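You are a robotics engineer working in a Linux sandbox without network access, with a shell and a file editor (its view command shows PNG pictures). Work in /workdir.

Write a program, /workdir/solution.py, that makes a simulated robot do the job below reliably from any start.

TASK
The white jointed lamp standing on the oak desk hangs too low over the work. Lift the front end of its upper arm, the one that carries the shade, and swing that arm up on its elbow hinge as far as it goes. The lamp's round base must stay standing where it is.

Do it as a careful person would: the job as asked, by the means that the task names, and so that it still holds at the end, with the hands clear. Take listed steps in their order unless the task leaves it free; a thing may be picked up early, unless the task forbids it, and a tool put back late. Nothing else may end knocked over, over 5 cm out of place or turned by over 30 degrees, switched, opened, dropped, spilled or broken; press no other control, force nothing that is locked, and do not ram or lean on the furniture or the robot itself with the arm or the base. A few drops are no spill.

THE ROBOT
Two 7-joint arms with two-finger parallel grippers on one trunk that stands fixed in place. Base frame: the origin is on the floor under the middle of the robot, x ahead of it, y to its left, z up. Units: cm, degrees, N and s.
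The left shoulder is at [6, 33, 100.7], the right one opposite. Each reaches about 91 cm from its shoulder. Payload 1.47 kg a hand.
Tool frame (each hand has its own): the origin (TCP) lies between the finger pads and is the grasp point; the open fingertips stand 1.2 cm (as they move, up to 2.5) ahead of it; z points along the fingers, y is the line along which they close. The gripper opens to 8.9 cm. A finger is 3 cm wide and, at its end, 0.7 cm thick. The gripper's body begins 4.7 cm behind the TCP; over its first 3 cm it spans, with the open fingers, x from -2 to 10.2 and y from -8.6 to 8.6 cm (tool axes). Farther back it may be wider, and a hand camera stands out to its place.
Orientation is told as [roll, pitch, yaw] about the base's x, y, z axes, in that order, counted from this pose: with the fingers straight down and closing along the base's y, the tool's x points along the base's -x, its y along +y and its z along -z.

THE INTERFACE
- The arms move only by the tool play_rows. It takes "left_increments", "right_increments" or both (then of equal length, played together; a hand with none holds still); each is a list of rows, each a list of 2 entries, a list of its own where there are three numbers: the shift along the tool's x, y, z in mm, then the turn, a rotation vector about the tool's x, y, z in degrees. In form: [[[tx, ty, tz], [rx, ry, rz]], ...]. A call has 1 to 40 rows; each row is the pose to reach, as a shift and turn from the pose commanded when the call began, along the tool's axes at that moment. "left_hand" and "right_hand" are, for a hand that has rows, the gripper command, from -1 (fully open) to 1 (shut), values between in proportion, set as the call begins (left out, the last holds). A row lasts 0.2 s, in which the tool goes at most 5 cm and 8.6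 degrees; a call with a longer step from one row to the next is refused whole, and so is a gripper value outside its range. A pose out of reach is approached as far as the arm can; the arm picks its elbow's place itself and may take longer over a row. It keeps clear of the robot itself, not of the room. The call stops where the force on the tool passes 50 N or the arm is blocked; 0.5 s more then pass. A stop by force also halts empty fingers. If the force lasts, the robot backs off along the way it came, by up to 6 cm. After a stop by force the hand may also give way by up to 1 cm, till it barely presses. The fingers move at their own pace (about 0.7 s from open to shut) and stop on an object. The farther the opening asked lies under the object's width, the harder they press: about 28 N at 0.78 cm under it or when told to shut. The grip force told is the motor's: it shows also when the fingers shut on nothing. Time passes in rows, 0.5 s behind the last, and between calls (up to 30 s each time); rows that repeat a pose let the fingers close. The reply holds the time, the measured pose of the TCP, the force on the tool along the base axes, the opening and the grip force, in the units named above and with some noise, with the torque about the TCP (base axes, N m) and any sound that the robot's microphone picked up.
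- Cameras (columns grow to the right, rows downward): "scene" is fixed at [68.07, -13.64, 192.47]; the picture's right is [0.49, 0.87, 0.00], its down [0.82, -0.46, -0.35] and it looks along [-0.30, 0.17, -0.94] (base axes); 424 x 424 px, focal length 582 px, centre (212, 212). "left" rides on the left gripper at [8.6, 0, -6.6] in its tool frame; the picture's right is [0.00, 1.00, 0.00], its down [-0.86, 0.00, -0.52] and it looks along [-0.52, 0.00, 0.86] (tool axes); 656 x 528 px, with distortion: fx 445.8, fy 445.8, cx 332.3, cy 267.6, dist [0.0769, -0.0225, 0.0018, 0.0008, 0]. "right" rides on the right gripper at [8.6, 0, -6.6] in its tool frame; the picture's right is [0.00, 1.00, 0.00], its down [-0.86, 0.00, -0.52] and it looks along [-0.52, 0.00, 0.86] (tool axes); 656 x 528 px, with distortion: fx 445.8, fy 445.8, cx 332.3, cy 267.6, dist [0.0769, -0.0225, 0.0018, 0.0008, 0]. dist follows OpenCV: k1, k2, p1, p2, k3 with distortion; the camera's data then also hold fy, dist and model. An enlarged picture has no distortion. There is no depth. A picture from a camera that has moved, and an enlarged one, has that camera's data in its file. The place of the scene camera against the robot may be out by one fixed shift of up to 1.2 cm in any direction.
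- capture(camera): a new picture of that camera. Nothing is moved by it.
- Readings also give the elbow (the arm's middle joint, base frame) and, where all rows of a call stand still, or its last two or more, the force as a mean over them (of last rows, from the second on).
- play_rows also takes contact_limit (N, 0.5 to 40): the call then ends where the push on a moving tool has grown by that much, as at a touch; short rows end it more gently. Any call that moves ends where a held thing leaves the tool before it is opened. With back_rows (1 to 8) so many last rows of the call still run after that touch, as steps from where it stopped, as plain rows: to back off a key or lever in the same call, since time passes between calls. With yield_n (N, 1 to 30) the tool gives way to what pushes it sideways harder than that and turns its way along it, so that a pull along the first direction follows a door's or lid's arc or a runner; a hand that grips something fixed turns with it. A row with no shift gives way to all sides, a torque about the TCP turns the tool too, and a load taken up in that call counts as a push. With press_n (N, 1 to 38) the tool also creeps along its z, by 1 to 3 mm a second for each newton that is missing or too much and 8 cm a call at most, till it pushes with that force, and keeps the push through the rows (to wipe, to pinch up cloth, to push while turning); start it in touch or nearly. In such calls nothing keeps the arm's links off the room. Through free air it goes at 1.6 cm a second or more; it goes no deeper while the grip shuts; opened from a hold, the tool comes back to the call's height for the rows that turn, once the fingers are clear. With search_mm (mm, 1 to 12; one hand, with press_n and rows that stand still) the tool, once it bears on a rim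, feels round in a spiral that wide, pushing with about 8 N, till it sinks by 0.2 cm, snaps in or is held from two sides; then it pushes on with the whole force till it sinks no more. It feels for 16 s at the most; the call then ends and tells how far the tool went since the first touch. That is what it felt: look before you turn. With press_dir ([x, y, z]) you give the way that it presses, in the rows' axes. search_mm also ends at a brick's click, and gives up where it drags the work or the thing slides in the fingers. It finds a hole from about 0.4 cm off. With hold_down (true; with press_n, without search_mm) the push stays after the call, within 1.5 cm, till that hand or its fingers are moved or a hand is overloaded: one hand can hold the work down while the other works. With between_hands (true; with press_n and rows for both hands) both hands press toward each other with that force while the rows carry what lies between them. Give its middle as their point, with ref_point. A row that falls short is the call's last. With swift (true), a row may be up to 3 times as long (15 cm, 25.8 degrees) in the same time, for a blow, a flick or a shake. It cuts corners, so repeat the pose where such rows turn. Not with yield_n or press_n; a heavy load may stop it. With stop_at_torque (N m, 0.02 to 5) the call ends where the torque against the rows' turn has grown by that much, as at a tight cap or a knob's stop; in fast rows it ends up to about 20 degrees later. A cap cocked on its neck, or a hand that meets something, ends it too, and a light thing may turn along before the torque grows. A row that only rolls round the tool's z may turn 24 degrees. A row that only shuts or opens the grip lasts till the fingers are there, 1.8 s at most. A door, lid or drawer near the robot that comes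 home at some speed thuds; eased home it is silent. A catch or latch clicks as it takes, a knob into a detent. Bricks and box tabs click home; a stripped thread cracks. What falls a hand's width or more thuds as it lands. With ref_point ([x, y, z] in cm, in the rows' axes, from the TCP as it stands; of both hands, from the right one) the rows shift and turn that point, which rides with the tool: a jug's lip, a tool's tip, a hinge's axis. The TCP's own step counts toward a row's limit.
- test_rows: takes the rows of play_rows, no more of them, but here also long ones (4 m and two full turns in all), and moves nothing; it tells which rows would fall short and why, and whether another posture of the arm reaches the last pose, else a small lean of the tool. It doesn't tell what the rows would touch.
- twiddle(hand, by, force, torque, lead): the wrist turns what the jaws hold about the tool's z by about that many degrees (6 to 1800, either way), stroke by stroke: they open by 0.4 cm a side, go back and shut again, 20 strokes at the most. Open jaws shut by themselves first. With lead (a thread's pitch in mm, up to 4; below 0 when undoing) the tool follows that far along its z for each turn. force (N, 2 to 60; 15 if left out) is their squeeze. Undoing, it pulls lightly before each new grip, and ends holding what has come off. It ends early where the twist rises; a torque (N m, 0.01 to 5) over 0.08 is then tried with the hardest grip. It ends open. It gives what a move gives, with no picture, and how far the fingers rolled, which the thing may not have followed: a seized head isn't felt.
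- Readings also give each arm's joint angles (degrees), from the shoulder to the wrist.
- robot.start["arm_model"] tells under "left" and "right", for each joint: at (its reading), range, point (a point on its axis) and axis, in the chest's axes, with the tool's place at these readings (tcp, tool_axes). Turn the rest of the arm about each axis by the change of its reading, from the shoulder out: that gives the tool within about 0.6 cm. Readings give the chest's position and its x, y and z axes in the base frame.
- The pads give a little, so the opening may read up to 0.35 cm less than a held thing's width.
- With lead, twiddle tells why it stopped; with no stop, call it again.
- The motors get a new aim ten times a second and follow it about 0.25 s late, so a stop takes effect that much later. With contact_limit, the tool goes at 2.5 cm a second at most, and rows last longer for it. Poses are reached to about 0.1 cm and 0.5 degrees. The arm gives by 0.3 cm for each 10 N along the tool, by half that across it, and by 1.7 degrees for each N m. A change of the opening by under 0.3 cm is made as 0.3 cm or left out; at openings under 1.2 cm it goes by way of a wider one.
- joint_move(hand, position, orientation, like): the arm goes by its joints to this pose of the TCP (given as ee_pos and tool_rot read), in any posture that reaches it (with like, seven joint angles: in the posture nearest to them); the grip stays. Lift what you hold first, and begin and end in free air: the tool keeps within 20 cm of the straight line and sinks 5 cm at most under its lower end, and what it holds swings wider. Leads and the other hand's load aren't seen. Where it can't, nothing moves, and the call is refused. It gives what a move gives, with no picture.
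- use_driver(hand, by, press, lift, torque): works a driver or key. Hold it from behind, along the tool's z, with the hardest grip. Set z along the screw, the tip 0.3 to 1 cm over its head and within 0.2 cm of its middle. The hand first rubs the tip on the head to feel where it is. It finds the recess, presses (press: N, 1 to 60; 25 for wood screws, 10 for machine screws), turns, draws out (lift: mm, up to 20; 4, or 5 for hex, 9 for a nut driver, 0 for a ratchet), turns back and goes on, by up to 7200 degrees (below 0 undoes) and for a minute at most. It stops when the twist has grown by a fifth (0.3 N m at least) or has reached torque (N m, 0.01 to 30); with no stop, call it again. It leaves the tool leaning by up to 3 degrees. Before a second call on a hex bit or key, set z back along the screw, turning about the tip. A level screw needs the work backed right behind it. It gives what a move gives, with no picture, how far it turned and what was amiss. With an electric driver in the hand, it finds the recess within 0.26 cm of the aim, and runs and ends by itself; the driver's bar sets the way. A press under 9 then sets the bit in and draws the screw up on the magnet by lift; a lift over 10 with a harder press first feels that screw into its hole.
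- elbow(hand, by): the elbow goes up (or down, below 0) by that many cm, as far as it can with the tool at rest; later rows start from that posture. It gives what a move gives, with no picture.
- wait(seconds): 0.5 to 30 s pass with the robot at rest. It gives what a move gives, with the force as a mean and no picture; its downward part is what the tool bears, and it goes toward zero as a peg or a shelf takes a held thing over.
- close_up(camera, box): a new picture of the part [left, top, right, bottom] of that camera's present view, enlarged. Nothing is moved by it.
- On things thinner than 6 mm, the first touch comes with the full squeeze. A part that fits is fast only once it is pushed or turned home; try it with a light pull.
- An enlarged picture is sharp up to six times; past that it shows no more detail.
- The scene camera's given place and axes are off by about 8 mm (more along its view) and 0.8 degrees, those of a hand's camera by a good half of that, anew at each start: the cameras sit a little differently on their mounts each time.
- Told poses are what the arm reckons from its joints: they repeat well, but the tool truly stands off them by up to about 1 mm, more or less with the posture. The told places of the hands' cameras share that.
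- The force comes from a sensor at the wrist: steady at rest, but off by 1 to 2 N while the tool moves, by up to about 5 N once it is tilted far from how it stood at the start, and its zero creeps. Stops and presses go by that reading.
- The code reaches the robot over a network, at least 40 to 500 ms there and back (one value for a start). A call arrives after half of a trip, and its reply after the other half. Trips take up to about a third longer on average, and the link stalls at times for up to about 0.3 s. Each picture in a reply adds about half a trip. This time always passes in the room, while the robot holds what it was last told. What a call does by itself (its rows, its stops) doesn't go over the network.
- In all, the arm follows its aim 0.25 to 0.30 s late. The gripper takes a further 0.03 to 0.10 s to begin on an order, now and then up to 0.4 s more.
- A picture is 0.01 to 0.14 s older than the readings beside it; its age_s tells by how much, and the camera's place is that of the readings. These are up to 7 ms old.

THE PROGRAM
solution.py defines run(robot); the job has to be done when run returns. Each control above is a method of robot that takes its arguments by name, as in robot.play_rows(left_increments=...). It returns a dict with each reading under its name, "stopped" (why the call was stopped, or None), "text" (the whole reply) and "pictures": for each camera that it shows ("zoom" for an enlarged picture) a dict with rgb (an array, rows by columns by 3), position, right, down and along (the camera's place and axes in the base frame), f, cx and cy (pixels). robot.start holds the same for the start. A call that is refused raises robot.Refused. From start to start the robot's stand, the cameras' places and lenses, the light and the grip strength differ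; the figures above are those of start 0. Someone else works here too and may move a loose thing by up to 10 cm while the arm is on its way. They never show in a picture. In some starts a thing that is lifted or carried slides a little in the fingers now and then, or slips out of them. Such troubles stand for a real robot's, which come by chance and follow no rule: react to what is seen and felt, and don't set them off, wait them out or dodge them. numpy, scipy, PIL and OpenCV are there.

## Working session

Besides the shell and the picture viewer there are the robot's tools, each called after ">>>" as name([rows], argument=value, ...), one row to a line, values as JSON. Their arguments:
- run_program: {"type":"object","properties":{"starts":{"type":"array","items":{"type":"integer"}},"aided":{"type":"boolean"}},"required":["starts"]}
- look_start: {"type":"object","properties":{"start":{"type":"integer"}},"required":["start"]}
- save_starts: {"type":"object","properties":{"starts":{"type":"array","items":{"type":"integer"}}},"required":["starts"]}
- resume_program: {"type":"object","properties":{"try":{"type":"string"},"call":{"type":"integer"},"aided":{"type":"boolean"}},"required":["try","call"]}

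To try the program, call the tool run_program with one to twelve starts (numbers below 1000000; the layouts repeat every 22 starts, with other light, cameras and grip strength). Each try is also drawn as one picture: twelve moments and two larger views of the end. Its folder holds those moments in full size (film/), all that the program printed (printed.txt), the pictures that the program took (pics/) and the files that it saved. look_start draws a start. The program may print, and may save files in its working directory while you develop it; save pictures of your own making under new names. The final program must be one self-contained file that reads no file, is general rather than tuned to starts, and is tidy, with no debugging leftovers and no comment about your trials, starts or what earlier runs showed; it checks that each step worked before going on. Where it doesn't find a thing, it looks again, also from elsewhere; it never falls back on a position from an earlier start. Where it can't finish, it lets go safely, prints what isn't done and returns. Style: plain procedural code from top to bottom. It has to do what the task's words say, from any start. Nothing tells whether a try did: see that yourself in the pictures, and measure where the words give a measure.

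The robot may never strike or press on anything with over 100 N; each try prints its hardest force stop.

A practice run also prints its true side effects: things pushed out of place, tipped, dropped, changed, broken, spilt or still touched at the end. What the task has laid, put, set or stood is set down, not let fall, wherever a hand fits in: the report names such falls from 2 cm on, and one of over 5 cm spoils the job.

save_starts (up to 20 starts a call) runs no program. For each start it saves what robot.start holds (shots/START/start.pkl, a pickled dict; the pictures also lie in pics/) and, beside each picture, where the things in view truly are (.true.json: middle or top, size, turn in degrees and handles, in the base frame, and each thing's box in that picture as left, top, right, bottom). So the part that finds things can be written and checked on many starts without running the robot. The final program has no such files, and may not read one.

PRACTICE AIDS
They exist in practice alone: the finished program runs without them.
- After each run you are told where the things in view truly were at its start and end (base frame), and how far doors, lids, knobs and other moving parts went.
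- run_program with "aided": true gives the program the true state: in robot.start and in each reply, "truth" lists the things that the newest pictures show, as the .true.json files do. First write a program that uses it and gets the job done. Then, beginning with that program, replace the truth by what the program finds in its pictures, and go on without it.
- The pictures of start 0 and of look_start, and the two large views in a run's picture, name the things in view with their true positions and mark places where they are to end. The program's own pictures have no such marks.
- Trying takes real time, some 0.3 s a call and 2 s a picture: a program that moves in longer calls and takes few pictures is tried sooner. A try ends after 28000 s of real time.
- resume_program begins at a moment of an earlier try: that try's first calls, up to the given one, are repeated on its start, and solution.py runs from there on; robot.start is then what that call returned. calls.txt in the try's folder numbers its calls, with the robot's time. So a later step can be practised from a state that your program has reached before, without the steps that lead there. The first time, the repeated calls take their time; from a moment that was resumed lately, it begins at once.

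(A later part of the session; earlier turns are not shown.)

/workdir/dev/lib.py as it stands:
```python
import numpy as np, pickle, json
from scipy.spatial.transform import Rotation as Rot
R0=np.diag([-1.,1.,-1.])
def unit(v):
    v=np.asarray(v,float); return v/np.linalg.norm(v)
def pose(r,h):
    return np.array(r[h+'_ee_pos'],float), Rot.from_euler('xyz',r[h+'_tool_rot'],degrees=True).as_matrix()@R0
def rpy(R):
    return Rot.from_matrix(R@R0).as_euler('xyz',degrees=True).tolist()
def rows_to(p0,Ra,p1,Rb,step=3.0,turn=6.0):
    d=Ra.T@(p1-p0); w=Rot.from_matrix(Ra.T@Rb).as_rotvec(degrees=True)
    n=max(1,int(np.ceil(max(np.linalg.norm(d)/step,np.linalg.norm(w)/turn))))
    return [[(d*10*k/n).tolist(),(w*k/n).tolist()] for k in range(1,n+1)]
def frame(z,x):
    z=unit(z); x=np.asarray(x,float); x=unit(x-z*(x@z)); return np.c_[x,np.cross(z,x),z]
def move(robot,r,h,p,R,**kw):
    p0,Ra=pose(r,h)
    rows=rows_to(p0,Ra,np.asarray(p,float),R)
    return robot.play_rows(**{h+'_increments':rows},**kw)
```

>>> run_program(starts=[0], aided=true)

```text
start 0: the program ran to its end; ended at 3 s after 9 calls; force stops 0; side effects: lamp boom was not taken as far as it goes; picture: runs/004_start0/film.png
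truly, at the start (base frame, cm): upper lamp arm middle [62.9, -7.5, 115.2], turned to -0.0 degrees (shut 0.0, open 40.0); lamp button middle [52.4, -20.2, 120.9], slid to -0.0 (shut 0.0, open 0.3); lamp shade middle [52.4, -20.2, 111.3], turned to -0.0 degrees (shut 0.0, open 45.0)
truly, at the end (base frame, cm): upper lamp arm middle [62.9, -7.5, 115.2], turned to -0.0 degrees (shut 0.0, open 40.0); lamp button middle [52.4, -20.2, 120.9], slid to -0.0 (shut 0.0, open 0.3); lamp shade middle [52.4, -20.2, 111.3], turned to -0.0 degrees (shut 0.0, open 45.0)
truly, parts that move: upper lamp arm turns from 0 (shut) to 40 (open) degrees: -0 at the start, -0 to -0 on the way, -0 at the end; lamp button slides from 0 (shut) to 3 (open) mm: -0 at the start, -0 to -0 on the way, -0 at the end; lamp shade turns from 0 (shut) to 45 (open) degrees: -0 at the start, -0 to -0 on the way, -0 at the end
[{'name': 'upper lamp arm', 'centre': [62.9, -7.5, 115.2], 'handles': [[62.9, -7.5, 115.2]], 'moves': 'turns', 'axis': [-0.77, 0.64, 0.0], 'pivot': [70.9, 2.1, 112.7], 'now': -0.0, 'shut_open': [0.0, 40.0]}, {'name': 'lamp button', 'centre': [52.4, -20.2, 120.9], 'handles': [[52.4, -20.2, 121.3]], 'moves': 'slides', 'axis': [0.0, 0.0, -1.0], 'now': -0.0, 'shut_open': [0.0, 0.3]}, {'name': 'lamp shade', 'centre': [52.4, -20.2, 111.3], 'handles': [[52.4, -20.2, 117.6]], 'moves': 'turns', 'axis': [-0.77, 0.64, 0.0], 'pivot': [54.9, -17.1, 117.7], 'now': -0.0, 'shut_open': [0.0, 45.0]}]
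t: 2.2
left_ee_pos: [31.04, 7.9, 131.88]
left_tool_rot: [0.0, 0.0, 0.0]
left_wrist_force: [-0.1, -0.1, 0.3]
left_ft_torque: [0.02, -0.02, -0.01]
left_width: 8.88
left_finger_force: 0.1
left_joint angles: [36.2, -0.9, 8.7, 54.7, 0.1, 126.2, -135.0]
left_elbow: [9.4, 29.62, 130.11]
right_ee_pos: [28.02, -34.94, 134.99]
right_tool_rot: [0.1, 0.0, 0.1]
right_wrist_force: [0.2, 0.7, 0.0]
right_ft_torque: [-0.09, 0.01, 0.0]
right_width: 8.88
right_finger_force: 0.2
right_joint angles: [48.0, -23.1, -24.7, 63.4, -13.7, 136.8, -165.1]
right_elbow: [2.89, -39.8, 129.49]
right joints allow a turn about the tool's z of: [360.0, -50.0]
chest position: [-0.02, 0.02, 100.69]
chest axes: [[1.0, -0.0001, -0.0001], [0.0001, 1.0, -0.0001], [0.0001, 0.0001, 1.0]] []
50 [ 46.78898884   5.89097032 129.04155161] [2.5444437451708134e-14, 71.2, 140.26769712804426] every row is in reach
50 [ 51.42788809   2.03526185 134.10305971] [-6.3611093629270335e-15, -8.799999999999999, -39.73230287195577] left hand would fall short: row 3, 4, 5, 6, 7, 8 (row 3: the arm is stretched; short by 1.0 cm and 2.0 degrees; no clear posture reaches the last pose from here; it does with the tool turned by [-19.0, -23.0, 0.0] degrees about the base axes)
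25 [ 40.78079883  10.88479058 114.26782793] [180.0, 83.8, -39.73230287195579] every row is in reach
25 [ 43.34002834   8.75763879 121.40437527] [6.3611093629270335e-15, -33.800000000000004, -39.73230287195578] every row is in reach
5 [ 41.26189268  10.48492037 105.70943487] [180.0, 63.800000000000026, -39.732302871955774] every row is in reach
5 [ 41.7896776   10.04624199 113.5537795 ] [3.1805546814635168e-15, -53.80000000000001, -39.73230287195579] every row is in reach
taken
3.03 times; it has an f, cx and cy of its own
```

```bash
cd /workdir; cat dev/lib.py > solution.py; cat >> solution.py <<'E'
def run(robot):
    r=robot.start
    T={t['name']:t for t in r['truth']}
    a=T['upper lamp arm']; P=np.array(a['pivot']); S=np.array(T['lamp shade']['pivot']); ax=unit(a['axis'])
    out=[]
    def cap(c):
        q=robot.capture(camera=c); out.append(q['pictures'][c]); return q
    p,R=pose(r,'right')
    r=move(robot,r,'right',[28,-35,135],R)
    M=(P+S)/2
    for el,dist,dz in [(25,40,-10),(0,38,-2),(0,28,0)]:
        look=unit(-ax*np.cos(np.radians(el))+np.array([0,0,-np.sin(np.radians(el))]))
        c=M+[0,0,dz]-look*dist
        Rc=frame(look,[0,0,-1])
        Rt=Rc@Rot.from_euler('y',31.2,degrees=True).as_matrix()
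        pt=c-Rt@np.array([8.6,0,-6.6])
        r=move(robot,r,'left',pt,Rt); print(r['text'])
        cap('left')
    cap('scene'); cap('right')
    pickle.dump(out,open('views.pkl','wb'))
E
```

```text
(no output)
```

>>> run_program(starts=[0], aided=true)

```text
start 0: the program ran to its end; ended at 8 s after 9 calls; force stops 0; side effects: lamp boom was not taken as far as it goes; picture: runs/005_start0/film.png
truly, at the start (base frame, cm): upper lamp arm middle [62.9, -7.5, 115.2], turned to -0.0 degrees (shut 0.0, open 40.0); lamp button middle [52.4, -20.2, 120.9], slid to -0.0 (shut 0.0, open 0.3); lamp shade middle [52.4, -20.2, 111.3], turned to -0.0 degrees (shut 0.0, open 45.0)
truly, at the end (base frame, cm): upper lamp arm middle [62.9, -7.5, 115.2], turned to -0.0 degrees (shut 0.0, open 40.0); lamp button middle [52.4, -20.2, 120.9], slid to -0.0 (shut 0.0, open 0.3); lamp shade middle [52.4, -20.2, 111.3], turned to -0.0 degrees (shut 0.0, open 45.0); lower lamp arm middle [70.5, 1.6, 98.3], turned to 0.1 degrees (shut 0.0, open 20.0); lamp post middle [70.0, 1.0, 80.2], turned to -0.0 degrees (shut -60.0, open 60.0)
truly, parts that move: upper lamp arm turns from 0 (shut) to 40 (open) degrees: -0 at the start, -0 to -0 on the way, -0 at the end; lamp button slides from 0 (shut) to 3 (open) mm: -0 at the start, -0 to -0 on the way, -0 at the end; lamp shade turns from 0 (shut) to 45 (open) degrees: -0 at the start, -0 to -0 on the way, -0 at the end; lower lamp arm turns from 0 (shut) to 20 (open) degrees: 0.1 at the start, 0.1 to 0.1 on the way, 0.1 at the end; lamp post turns from -60 (shut) to 60 (open) degrees: -0 at the start, -0 to -0 on the way, -0 at the end
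t: 4.6
left_ee_pos: [43.37, 8.75, 121.38]
left_tool_rot: [-0.1, -33.9, -39.9]
left_wrist_force: [1.5, 1.2, 0.3]
left_ft_torque: [-0.13, 0.19, -0.16]
left_width: 8.88
left_finger_force: 0.1
left_joint angles: [64.3, -32.1, -23.1, 116.6, -14.4, 59.6, -175.6]
left_elbow: [2.91, 44.29, 128.11]
right_ee_pos: [27.98, -35.02, 135.0]
right_tool_rot: [0.0, 0.0, 0.0]
right_wrist_force: [-0.1, 0.3, 0.0]
right_ft_torque: [-0.05, -0.02, 0.0]
right_width: 8.88
right_finger_force: 0.0
right_joint angles: [48.0, -23.2, -24.7, 63.5, -13.9, 136.9, -165.2]
right_elbow: [2.89, -39.8, 129.49]
left joints allow a turn about the tool's z of: [30.0, -360.0]
chest position: [-0.02, 0.0, 100.69]
chest axes: [[1.0, 0.0, 0.0], [0.0, 1.0, 0.0001], [0.0, -0.0001, 1.0]]
t: 6.4
left_ee_pos: [41.37, 10.29, 117.15]
left_tool_rot: [0.3, -58.7, -39.6]
left_wrist_force: [2.1, 0.5, -0.8]
left_ft_torque: [-0.07, 0.07, -0.21]
left_width: 8.88
left_finger_force: 0.0
left_joint angles: [61.7, -52.7, -27.3, 149.1, -40.3, 23.6, -158.5]
left_elbow: [-1.6, 52.11, 122.2]
right_ee_pos: [27.98, -35.0, 135.0]
right_tool_rot: [0.0, 0.0, 0.1]
right_wrist_force: [-0.1, 0.3, 0.0]
right_ft_torque: [-0.04, -0.02, 0.0]
right_width: 8.88
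right_finger_force: 0.1
right_joint angles: [48.0, -23.1, -24.7, 63.4, -13.9, 136.9, -165.2]
right_elbow: [2.89, -39.8, 129.49]
left joints allow a turn about the tool's z of: [30.0, -360.0]
chest position: [-0.03, 0.01, 100.69]
chest axes: [[1.0, 0.0, 0.0], [0.0, 1.0, 0.0], [0.0, 0.0, 1.0]]
t: 7.9
left_ee_pos: [49.2, 3.99, 119.22]
left_tool_rot: [0.3, -58.6, -40.0]
left_wrist_force: [2.3, 1.2, -0.8]
left_ft_torque: [-0.14, 0.06, -0.29]
left_width: 8.88
left_finger_force: 0.1
left_joint angles: [72.4, -31.3, -36.2, 132.3, -35.7, 16.8, -160.7]
left_elbow: [5.41, 44.99, 127.88]
right_ee_pos: [27.98, -35.0, 135.01]
right_tool_rot: [0.0, -0.1, 0.1]
right_wrist_force: [-0.3, 0.5, 0.3]
right_ft_torque: [-0.06, -0.05, 0.0]
right_width: 8.88
right_finger_force: 0.1
right_joint angles: [48.0, -23.2, -24.6, 63.5, -13.9, 136.9, -165.2]
right_elbow: [2.89, -39.8, 129.49]
left joints allow a turn about the tool's z of: [40.0, -360.0]
chest position: [-0.02, 0.01, 100.69]
chest axes: [[1.0, 0.0, 0.0], [0.0, 1.0, 0.0], [0.0, 0.0, 1.0]]
```

```bash
cd /workdir; ls -R runs/005_start0; cat runs/005_start0/calls.txt
```

```text
runs/005_start0:
calls.txt
film
film.png
pics
printed.txt
solution.py
views.pkl

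runs/005_start0/film:
00_0s.png
01_0s.png
02_6s.png
03_6s.png
04_6s.png
05_6s.png
06_8s.png
07_8s.png
08_8s.png
09_8s.png
10_8s.png
11_8s.png

runs/005_start0/pics:
000_left.json
000_left.png
000_right.json
000_right.png
000_scene.json
000_scene.png
003_left.json
003_left.png
006_left.json
006_left.png
008_left.json
008_left.png
009_scene.json
009_scene.png
010_right.json
010_right.png
1 2.2 s play_rows
2 4.6 s play_rows
3 4.7 s capture
4 6.4 s play_rows
5 6.4 s capture
6 7.9 s play_rows
7 7.9 s capture
8 8.0 s capture
9 8.1 s capture
```

View /workdir/runs/005_start0/film.png

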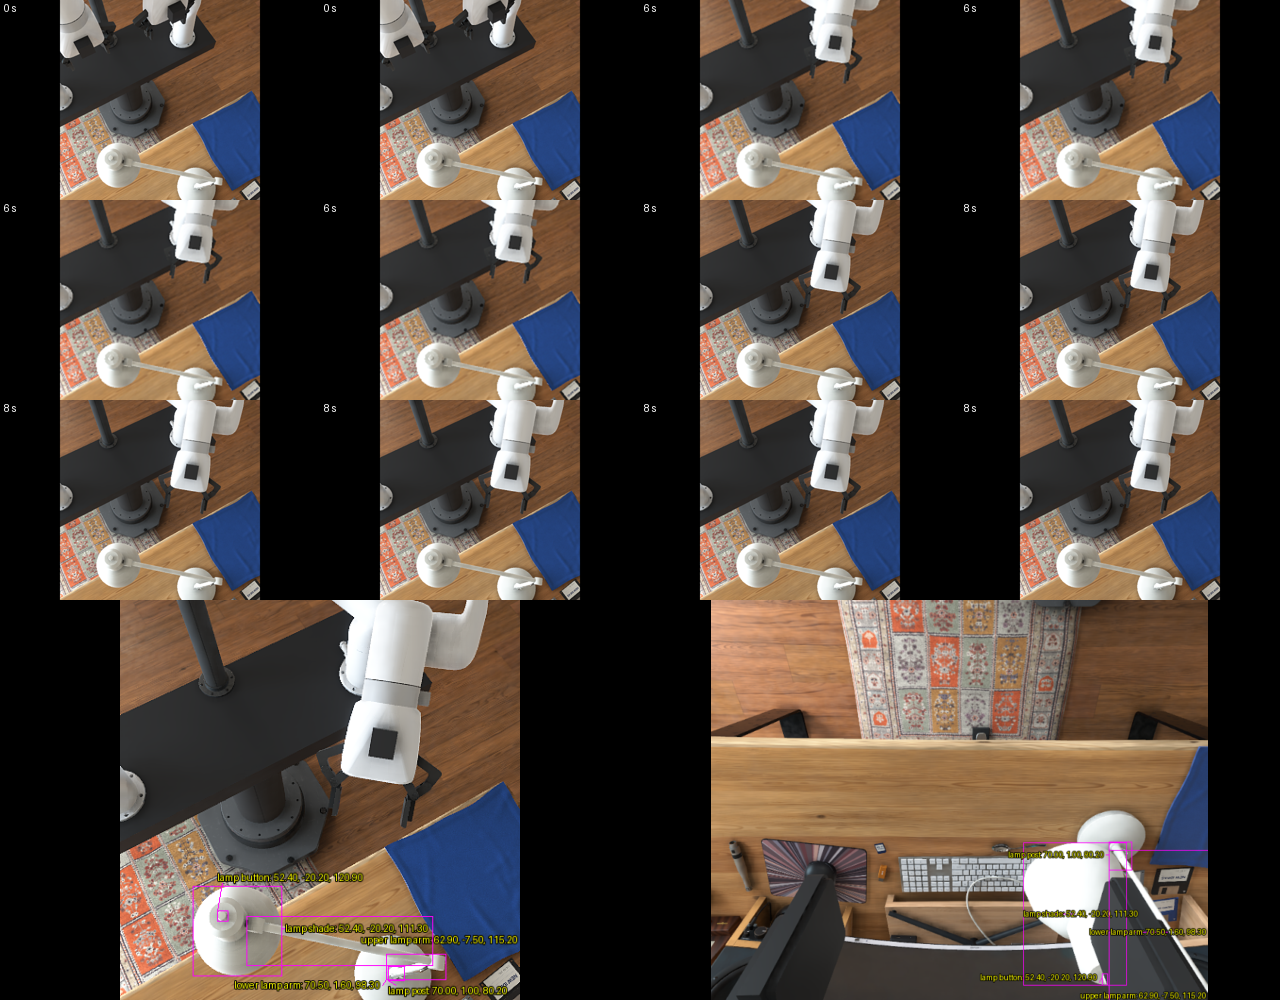

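View /workdir/runs/005_start0/pics/003_left.png

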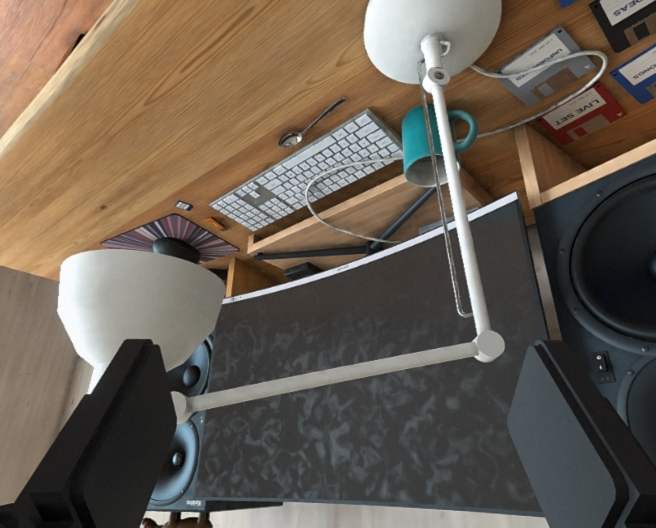

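View /workdir/runs/005_start0/pics/006_left.png

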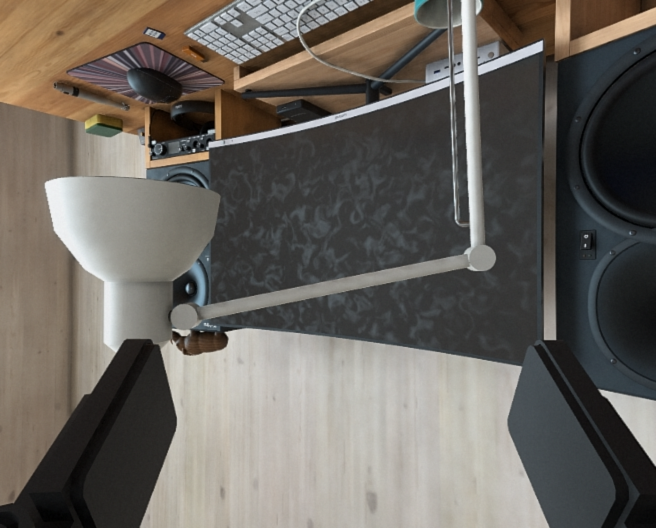

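View /workdir/runs/005_start0/pics/008_left.png

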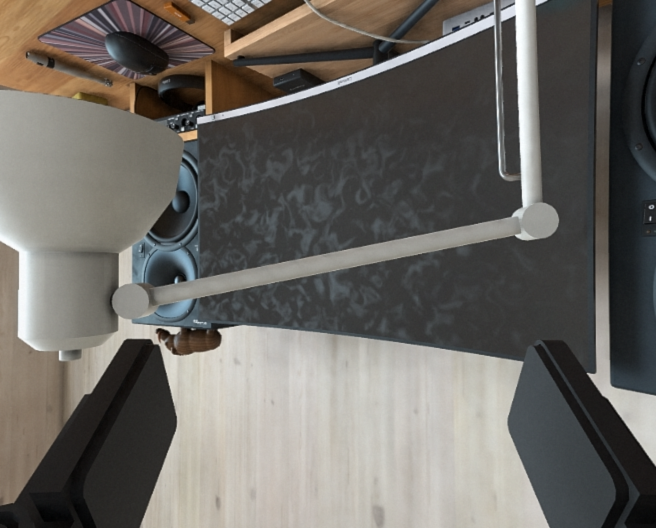

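```bash
cd /workdir; cat dev/lib.py > solution.py; cat >> solution.py <<'E'
def run(robot):
    r=robot.start
    T={t['name']:t for t in r['truth']}
    a=T['upper lamp arm']; P=np.array(a['pivot']); S=np.array(T['lamp shade']['pivot']); u=unit(S-P); ax=unit(np.cross(u,[0,0,1]))
    print(ax,a['axis'])
    out=[]
    def cap(c):
        q=robot.capture(camera=c); out.append(q['pictures'][c]); print([(t['name'],t['now'],t.get('pivot')) for t in q['truth']]); return q
    p,R=pose(r,'right')
    r=move(robot,r,'right',[28,-35,135],R)
    G=P+20*u
    Rg=frame(-ax,-u)
    pre=G+ax*20
    r=robot.joint_move(hand='left',position=pre.tolist(),orientation=rpy(Rg)); print(r['text'])
    cap('left')
    r=move(robot,r,'left',G+ax*8,Rg,left_hand=0.0); print(r['text'])
    cap('left')
    p0,Ra=pose(r,'left')
    def arc(deg):
        Q=Rot.from_rotvec(ax*np.radians(deg)).as_matrix(); return P+Q@(G-P),Q@Rg
    def row(p0,Ra,p,R): return [(Ra.T@(p-p0)*10).tolist(),Rot.from_matrix(Ra.T@R).as_rotvec(degrees=True).tolist()]
    print(robot.test_rows(left_increments=[row(p0,Ra,*arc(d)) for d in range(0,55,5)])['text'])
    r=move(robot,r,'left',G,Rg,contact_limit=4); print(r['text'])
    r=robot.wait(seconds=0.5); f0=np.array(r['left_wrist_force']); print(f0,r['left_ft_torque'])
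    r=robot.play_rows(left_increments=[[[0,0,0],[0,0,0]]]*5,left_hand=1); print(r['text'])
    cap('left')
    pc,Rc=G,Rg
    for d in list(range(2,36,2))+list(range(36,44)):
        p,R=arc(d)
        rw=row(pc,Rc,p,R)
        r=robot.play_rows(left_increments=[rw,rw,rw]); pc,Rc=p,R
        f=np.array(r['left_wrist_force'])
        print(d,'F tool',(R.T@f).round(1),'T',(R.T@np.array(r['left_ft_torque'])).round(2),'err',(R.T@(np.array(r['left_ee_pos'])-p)).round(2),r['left_width'],r['stopped'],r['left_joint angles'])
        if d in (10,20,30,38,40,41,42,43): cap('left')
        if np.linalg.norm(f)>25: break
    cap('scene')
    r=robot.play_rows(left_increments=[[[0,0,0],[0,0,0]]]*4,left_hand=0); print(r['text'])
    p0,Ra=pose(r,'left')
    r=move(robot,r,'left',p0+ax*20,Ra); print(r['text'])
    cap('left');cap('scene');cap('right')
    pickle.dump(out,open('views.pkl','wb'))
E
```

```text
(no output)
```

>>> run_program(starts=[0], aided=true)

```text
start 0: the program ran to its end; ended at 55 s after 49 calls; force stops 0; side effects: none; picture: runs/006_start0/film.png
truly, at the start (base frame, cm): upper lamp arm middle [62.9, -7.5, 115.2], turned to -0.0 degrees (shut 0.0, open 40.0); lamp button middle [52.4, -20.2, 120.9], slid to -0.0 (shut 0.0, open 0.3); lamp shade middle [52.4, -20.2, 111.3], turned to -0.0 degrees (shut 0.0, open 45.0)
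truly, at the end (base frame, cm): upper lamp arm middle [65.8, -4.1, 122.6], turned to 40.0 degrees (shut 0.0, open 40.0); lamp button middle [60.1, -11.1, 137.7], slid to -0.0 (shut 0.0, open 0.3); lamp shade middle [56.2, -15.8, 130.3], turned to -0.0 degrees (shut 0.0, open 45.0); lower lamp arm middle [70.4, 1.5, 98.3], turned to 0.1 degrees (shut 0.0, open 20.0)
truly, parts that move: upper lamp arm turns from 0 (shut) to 40 (open) degrees: -0 at the start, -0 to 40 on the way, 40 at the end; lamp button slides from 0 (shut) to 3 (open) mm: -0 at the start, -0 to -0 on the way, -0 at the end; lamp shade turns from 0 (shut) to 45 (open) degrees: -0 at the start, -0 to -0 on the way, -0 at the end; lower lamp arm turns from 0 (shut) to 20 (open) degrees: 0.1 at the start, 0 to 0.2 on the way, 0.1 at the end; lamp post turns from -60 (shut) to 60 (open) degrees: -0 at the start, -0 to 0.2 on the way, 0 at the end; monitor screen turns from 0 (shut) to 12 (open) degrees: -0 at the start, -0 to -0 on the way, -0 at the end
T [ 0.   -0.49  0.89] err [ 0.25 -0.1   0.07] 1.15 None [-87.7, -17.7, 116.1, 87.9, 127.1, 12.9, 31.3]
[('upper lamp arm', 40.0, [71.3, 2.6, 112.8]), ('lamp button', -0.0, None), ('lamp shade', -0.0, [61.5, -9.5, 133.0]), ('lower lamp arm', -0.0, [70.1, 1.1, 82.8])]
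[('upper lamp arm', 40.0, [71.3, 2.6, 112.8]), ('lamp button', -0.0, None), ('lamp shade', -0.0, [61.5, -9.5, 133.0]), ('lower lamp arm', -0.0, [70.1, 1.1, 82.8])]
t: 51.3
left_ee_pos: [63.49, -6.88, 128.71]
left_tool_rot: [88.4, -53.3, -128.8]
left_wrist_force: [2.9, -0.2, -2.2]
left_mean force: [2.88, -0.33, -3.66]
left_ft_torque: [-0.16, -0.29, -0.24]
left_width: 4.44
left_finger_force: 0.1
left_joint angles: [-87.7, -17.8, 116.0, 88.0, 126.9, 13.1, 31.7]
left_elbow: [10.3, 21.69, 127.91]
right_ee_pos: [27.98, -34.99, 134.98]
right_tool_rot: [0.0, 0.0, 0.1]
right_wrist_force: [-0.6, 0.2, 0.1]
right_mean force: [-0.32, 0.33, -0.12]
right_ft_torque: [-0.03, -0.09, 0.0]
right_width: 8.88
right_finger_force: 0.1
right_joint angles: [48.0, -23.2, -24.6, 63.6, -13.9, 136.9, -165.1]
right_elbow: [2.8, -39.79, 129.49]
left joints allow a turn about the tool's z of: [300.0, -160.0]
chest position: [-0.02, 0.01, 100.69]
chest axes: [[1.0, 0.0, 0.0], [0.0, 1.0, 0.0], [0.0, 0.0, 1.0]]
t: 54.3
left_ee_pos: [48.01, 5.72, 128.68]
left_tool_rot: [89.5, -54.2, -129.7]
left_wrist_force: [2.9, -0.3, -2.5]
left_ft_torque: [-0.19, -0.34, -0.21]
left_width: 4.44
left_finger_force: 0.0
left_joint angles: [-122.5, 29.6, 160.2, 117.8, 169.4, -0.5, -34.8]
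left_elbow: [2.0, 42.49, 128.58]
right_ee_pos: [27.98, -34.99, 134.98]
right_tool_rot: [0.0, 0.0, 0.0]
right_wrist_force: [-0.4, 0.3, 0.1]
right_ft_torque: [-0.04, -0.06, 0.0]
right_width: 8.88
right_finger_force: 0.1
right_joint angles: [48.0, -23.2, -24.6, 63.6, -13.9, 136.9, -165.1]
right_elbow: [2.8, -39.79, 129.49]
left joints allow a turn about the tool's z of: [170.0, -210.0]
chest position: [-0.02, 0.01, 100.69]
chest axes: [[1.0, 0.0, 0.0], [0.0, 1.0, 0.0], [0.0, 0.0, 1.0]]
[('upper lamp arm', 40.0, [70.9, 2.0, 112.7]), ('lamp button', -0.0, None), ('lamp shade', -0.0, [60.7, -10.3, 132.6]), ('lower lamp arm', 0.1, [70.0, 0.9, 82.7])]
[('upper lamp arm', 40.0, [70.9, 2.0, 112.7]), ('lamp button', -0.0, None), ('lamp shade', -0.0, [60.7, -10.3, 132.6]), ('lower lamp arm', 0.1, [70.0, 0.9, 82.7])]
[('upper lamp arm', 40.0, [70.9, 2.0, 112.7]), ('lamp button', -0.0, None), ('lamp shade', -0.0, [60.7, -10.3, 132.6]), ('lower lamp arm', 0.1, [70.0, 0.9, 82.7])]
```

```bash
cd /workdir; grep -v -e '^right' -e '^chest' runs/006_start0/printed.txt | cut -c1-260 | head -120; ls runs/006_start0/pics
```

```text
[-0.76822128  0.6401844   0.        ] [-0.77, 0.64, 0.0]
t: 6.0
left_ee_pos: [43.01, -0.17, 116.63]
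left_tool_rot: [90.1, -11.5, -129.7]
left_wrist_force: [3.2, -0.1, -2.3]
left_ft_torque: [-0.16, -0.32, -0.28]
left_width: 8.88
left_finger_force: 0.1
left_joint angles: [-16.8, -52.5, 53.4, 143.2, 152.6, 29.4, -13.3]
left_elbow: [-13.19, 22.79, 121.01]
[('upper lamp arm', -0.0, [70.9, 2.1, 112.7]), ('lamp button', -0.0, None), ('lamp shade', -0.0, [54.9, -17.1, 117.7]), ('lower lamp arm', 0.1, [70.0, 1.0, 82.7])]
t: 7.5
left_ee_pos: [52.17, -7.85, 116.64]
left_tool_rot: [90.1, -11.3, -129.8]
left_wrist_force: [3.1, 0.0, -2.7]
left_ft_torque: [-0.21, -0.35, -0.29]
left_width: 4.44
left_finger_force: 0.0
left_joint angles: [-45.4, -41.3, 76.2, 121.0, 159.2, 29.4, -19.7]
left_elbow: [-3.29, 16.31, 123.49]
left joints allow a turn about the tool's z of: [110.0, -230.0]
[('upper lamp arm', -0.0, [70.9, 2.1, 112.7]), ('lamp button', -0.0, None), ('lamp shade', -0.0, [54.9, -17.1, 117.7]), ('lower lamp arm', 0.1, [70.0, 1.0, 82.7]), ('lamp post', -0.0, [70.0, 1.0, 76.8])]
every row is in reach
t: 11.5
left_ee_pos: [58.29, -13.0, 116.51]
left_tool_rot: [90.0, -11.0, -129.8]
left_wrist_force: [2.9, -0.2, -2.8]
left_ft_torque: [-0.21, -0.37, -0.24]
left_width: 4.44
left_finger_force: 0.0
left_joint angles: [-67.6, -43.5, 93.4, 103.4, 159.4, 27.0, -16.4]
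left_elbow: [3.1, 12.09, 121.71]
left joints allow a turn about the tool's z of: [230.0, -230.0]
[ 2.6 -0.3 -2.6] [-0.2, -0.35, -0.2]
t: 14.5
left_ee_pos: [58.24, -12.99, 116.58]
left_tool_rot: [89.7, -11.1, -129.8]
left_wrist_force: [2.9, -0.7, 0.5]
left_mean force: [2.89, -0.54, -0.65]
left_ft_torque: [-0.17, -0.27, -0.39]
left_width: 1.11
left_finger_force: 27.7
left_joint angles: [-67.6, -43.1, 93.6, 103.2, 158.7, 26.6, -16.1]
left_elbow: [3.11, 12.3, 121.92]
left joints allow a turn about the tool's z of: [230.0, -230.0]
[('upper lamp arm', -0.0, [70.9, 2.1, 112.7]), ('lamp button', -0.0, None), ('lamp shade', -0.0, [54.9, -17.2, 117.6]), ('lower lamp arm', 0.2, [70.0, 1.0, 82.7]), ('lamp post', -0.0, [70.0, 1.0, 76.8]), ('monitor screen', -0.0, [101.0, -32.0, 103.3])]
2 F tool [  4.2 -11.2   1.9] T [-0.2  -0.25  0.32] err [ 0.07 -0.33  0.01] 1.11 None [-67.9, -42.2, 93.9, 102.7, 158.3, 26.2, -15.0]
4 F tool [  4.9 -12.    2.3] T [-0.3  -0.3   0.17] err [-0.03 -0.14  0.02] 1.11 None [-68.2, -40.2, 94.4, 101.6, 156.9, 24.7, -13.1]
6 F tool [  5.7 -12.3   2.6] T [-0.2  -0.34  0.18] err [-0.01 -0.14  0.01] 1.11 None [-68.4, -38.9, 94.7, 101.0, 156.2, 24.1, -11.8]
8 F tool [  6.  -11.3   2.3] T [-0.2  -0.41  0.23] err [ 0.08 -0.08  0.01] 1.11 None [-68.8, -37.3, 95.3, 100.2, 155.1, 23.3, -10.2]
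10 F tool [  5.7 -11.1   2.7] T [-0.25 -0.36  0.17] err [ 0.   -0.06  0.03] 1.11 None [-69.3, -35.7, 96.0, 99.2, 153.9, 22.2, -8.4]
[('upper lamp arm', 9.8, [70.9, 2.1, 112.7]), ('lamp button', -0.0, None), ('lamp shade', -0.0, [55.8, -16.2, 121.9]), ('lower lamp arm', 0.1, [70.0, 1.0, 82.7]), ('lamp post', 0.2, [70.0, 1.0, 76.8]), ('monitor screen', -0.0, [101.0, -32.0, 103.3])]
12 F tool [  7.  -11.    1.4] T [-0.16 -0.2   0.26] err [ 0.01 -0.11 -0.03] 1.11 None [-69.5, -34.2, 96.5, 98.7, 153.0, 21.7, -7.0]
14 F tool [  7.2 -10.5   1.7] T [-0.17 -0.21  0.29] err [-0.02 -0.05 -0.  ] 1.11 None [-70.2, -32.5, 97.4, 97.8, 151.4, 20.8, -5.0]
16 F tool [  8.4 -11.2   1.7] T [-0.21 -0.2   0.19] err [ 0.03 -0.08  0.02] 1.11 None [-70.8, -31.2, 98.2, 97.1, 150.3, 20.2, -3.4]
18 F tool [  9.3 -10.9   1.3] T [-0.13 -0.15  0.15] err [-0.   -0.07  0.01] 1.11 None [-71.7, -29.3, 99.6, 96.2, 149.3, 19.1, -2.3]
20 F tool [  9.  -10.8   1.8] T [-0.23 -0.08  0.23] err [-0.01 -0.06  0.03] 1.11 None [-72.6, -27.9, 100.6, 95.4, 147.9, 18.3, -0.3]
[('upper lamp arm', 19.7, [71.0, 2.1, 112.7]), ('lamp button', -0.0, None), ('lamp shade', -0.0, [57.0, -14.7, 125.9]), ('lower lamp arm', 0.0, [70.0, 1.0, 82.7])]
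22 F tool [ 10.2 -10.6   1.8] T [-0.09 -0.35  0.17] err [ 0.   -0.11  0.05] 1.11 None [-73.5, -27.0, 101.6, 94.5, 146.9, 17.5, 1.6]
24 F tool [10.  -9.7  2.1] T [-0.24 -0.23  0.32] err [ 0.02 -0.03  0.  ] 1.11 None [-74.6, -25.4, 103.0, 93.7, 145.1, 16.9, 4.1]
26 F tool [11.2 -9.6  1.8] T [-0.08 -0.29  0.3 ] err [-0.01 -0.12  0.07] 1.11 None [-75.7, -24.7, 104.1, 92.9, 144.0, 16.1, 6.2]
28 F tool [12.7 -9.4  2.1] T [-0.06 -0.46  0.23] err [-0.01 -0.1   0.06] 1.11 None [-76.9, -23.4, 105.5, 92.1, 142.0, 15.5, 8.9]
30 F tool [12.7 -9.7  3.6] T [-0.11 -0.57  0.28] err [-0.01 -0.07  0.07] 1.11 None [-78.9, -21.7, 108.1, 91.2, 140.9, 14.3, 10.0]
[('upper lamp arm', 29.6, [70.9, 2.1, 112.7]), ('lamp button', -0.0, None), ('lamp shade', -0.0, [58.7, -12.8, 129.4]), ('lower lamp arm', -0.0, [70.0, 1.0, 82.7])]
32 F tool [ 13.6 -10.2   3.3] T [-0.03 -0.44  0.22] err [ 0.   -0.12  0.08] 1.11 None [-80.2, -20.8, 109.4, 90.5, 139.3, 13.9, 12.7]
34 F tool [12.6 -9.1  2.4] T [-0.06 -0.46  0.24] err [-0.01 -0.1   0.1 ] 1.11 None [-81.6, -20.1, 110.9, 89.8, 137.4, 13.4, 15.9]
36 F tool [13.5 -9.5  2.9] T [-0.04 -0.53  0.25] err [-0.01 -0.05  0.05] 1.11 None [-83.1, -19.3, 112.3, 89.3, 135.2, 13.1, 19.2]
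37 F tool [14.  -9.2  2.3] T [-0.06 -0.5   0.24] err [-0.02 -0.06  0.08] 1.11 None [-83.9, -19.1, 113.1, 88.9, 134.1, 12.9, 21.1]
38 F tool [13.6 -9.1  3.2] T [-0.05 -0.44  0.24] err [-0.01 -0.08  0.12] 1.11 None [-84.6, -18.9, 113.7, 88.6, 133.1, 12.8, 22.7]
[('upper lamp arm', 37.6, [70.9, 2.1, 112.7]), ('lamp button', -0.0, None), ('lamp shade', -0.0, [60.4, -10.9, 131.9]), ('lower lamp arm', -0.0, [70.0, 1.0, 82.7])]
39 F tool [14.1 -8.7  2.8] T [-0.02 -0.51  0.25] err [-0.03 -0.08  0.12] 1.11 None [-85.3, -18.6, 114.3, 88.3, 131.8, 12.7, 24.8]
40 F tool [15.7 -8.9  3.3] T [ 0.04 -0.55  0.23] err [-0.04 -0.09  0.07] 1.11 None [-85.8, -18.1, 114.8, 88.3, 130.7, 12.8, 26.3]
[('upper lamp arm', 39.6, [70.9, 2.1, 112.7]), ('lamp button', -0.0, None), ('lamp shade', -0.0, [60.8, -10.3, 132.5]), ('lower lamp arm', -0.0, [70.0, 1.0, 82.7])]
41 F tool [15.9 -9.   2.9] T [-0.05 -0.55  0.43] err [ 0.05 -0.04  0.04] 1.11 None [-86.5, -17.8, 115.3, 88.2, 129.3, 12.9, 28.0]
[('upper lamp arm', 40.0, [71.0, 2.3, 112.7]), ('lamp button', -0.0, None), ('lamp shade', -0.0, [61.0, -10.0, 132.7]), ('lower lamp arm', -0.0, [70.0, 1.0, 82.7])]
42 F tool [18.3 -8.9  2.7] T [-0.01 -0.56  0.64] err [ 0.16 -0.08  0.1 ] 1.11 None [-87.2, -17.9, 115.7, 88.0, 128.2, 13.0, 29.7]
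[('upper lamp arm', 40.0, [71.2, 2.5, 112.8]), ('lamp button', -0.0, None), ('lamp shade', -0.0, [61.3, -9.8, 132.9]), ('lower lamp arm', -0.0, [70.0, 1.0, 82.8])]
43 F tool [19.7 -8.8  2.5] T [ 0.   -0.49  0.89] err [ 0.25 -0.1   0.07] 1.15 None [-87.7, -17.7, 116.1, 87.9, 127.1, 12.9, 31.3]
[('upper lamp arm', 40.0, [71.3, 2.6, 112.8]), ('lamp button', -0.0, None), ('lamp shade', -0.0, [61.5, -9.5, 133.0]), ('lower lamp arm', -0.0, [70.1, 1.1, 82.8])]
[('upper lamp arm', 40.0, [71.3, 2.6, 112.8]), ('lamp button', -0.0, None), ('lamp shade', -0.0, [61.5, -9.5, 133.0]), ('lower lamp arm', -0.0, [70.1, 1.1, 82.8])]
t: 51.3
left_ee_pos: [63.49, -6.88, 128.71]
left_tool_rot: [88.4, -53.3, -128.8]
left_wrist_force: [2.9, -0.2, -2.2]
left_mean force: [2.88, -0.33, -3.66]
left_ft_torque: [-0.16, -0.29, -0.24]
left_width: 4.44
left_finger_force: 0.1
left_joint angles: [-87.7, -17.8, 116.0, 88.0, 126.9, 13.1, 31.7]
left_elbow: [10.3, 21.69, 127.91]
left joints allow a turn about the tool's z of: [300.0, -160.0]
t: 54.3
left_ee_pos: [48.01, 5.72, 128.68]
left_tool_rot: [89.5, -54.2, -129.7]
left_wrist_force: [2.9, -0.3, -2.5]
left_ft_torque: [-0.19, -0.34, -0.21]
left_width: 4.44
left_finger_force: 0.0
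left_joint angles: [-122.5, 29.6, 160.2, 117.8, 169.4, -0.5, -34.8]
left_elbow: [2.0, 42.49, 128.58]
left joints allow a turn about the tool's z of: [170.0, -210.0]
[('upper lamp arm', 40.0, [70.9, 2.0, 112.7]), ('lamp button', -0.0, None), ('lamp shade', -0.0, [60.7, -10.3, 132.6]), ('lower lamp arm', 0.1, [70.0, 0.9, 82.7])]
[('upper lamp arm', 40.0, [70.9, 2.0, 112.7]), ('lamp button', -0.0, None), ('lamp shade', -0.0, [60.7, -10.3, 132.6]), ('lower lamp arm', 0.1, [70.0, 0.9, 82.7])]
[('upper lamp arm', 40.0, [70.9, 2.0, 112.7]), ('lamp button', -0.0, None), ('lamp shade', -0.0, [60.7, -10.3, 132.6]), ('lower lamp arm', 0.1, [70.0, 0.9, 82.7])]
000_left.json
000_left.png
000_right.json
000_right.png
000_scene.json
000_scene.png
004_left.json
004_left.png
006_left.json
006_left.png
012_left.json
012_left.png
019_left.json
019_left.png
027_left.json
027_left.png
034_left.json
034_left.png
041_left.json
041_left.png
044_left.json
044_left.png
046_left.json
046_left.png
049_left.json
049_left.png
051_left.json
051_left.png
052_scene.json
052_scene.png
056_left.json
056_left.png
057_scene.json
057_scene.png
058_right.json
058_right.png
```

View /workdir/runs/006_start0/film.png

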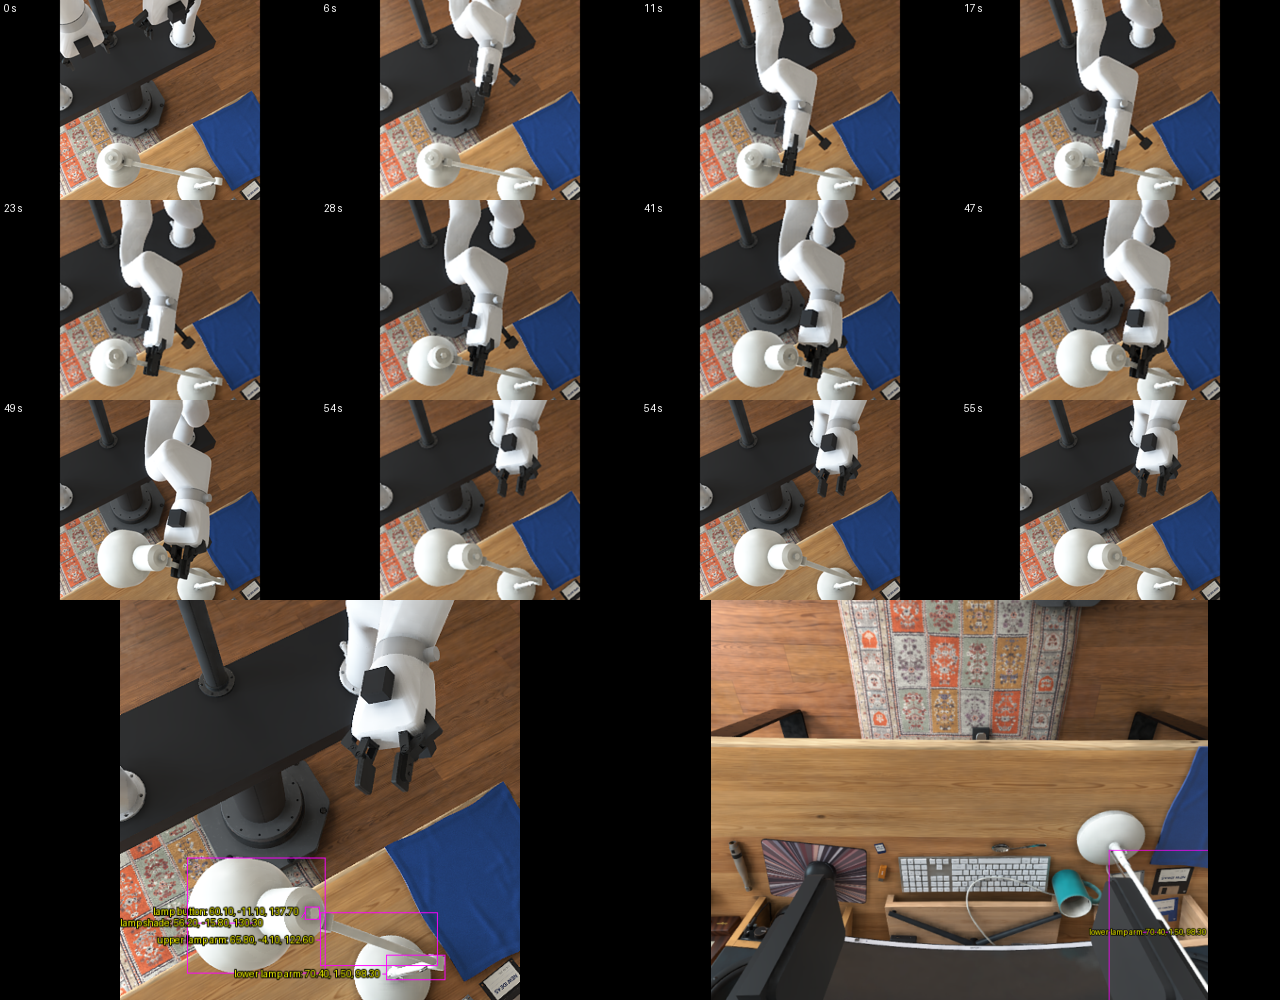

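```bash
cd /workdir; cat > dev/mont.py <<'E'
import sys
from PIL import Image, ImageDraw
out=sys.argv[1]; n=int(sys.argv[2]); fs=sys.argv[3:]
ims=[Image.open(f).convert('RGB') for f in fs]
w=max(i.width for i in ims); h=max(i.height for i in ims)
W=Image.new('RGB',(w*n,h*((len(ims)+n-1)//n)))
for k,(i,f) in enumerate(zip(ims,fs)):
    ImageDraw.Draw(i).text((4,4),f[-34:],fill=(255,255,0)); W.paste(i,(w*(k%n),h*(k//n)))
if W.width>2000: W=W.resize((2000,int(W.height*2000/W.width)),Image.LANCZOS)
W.save(out)
E
p=runs/006_start0/pics; python dev/mont.py dev/m.png 3 $p/004_left.png $p/006_left.png $p/012_left.png $p/051_left.png $p/056_left.png $p/058_right.png
python dev/mont.py dev/m2.png 4 shots/{1,2,5,10,13,27}/pics/000_{left,right}.png
```

```text
(no output)
```

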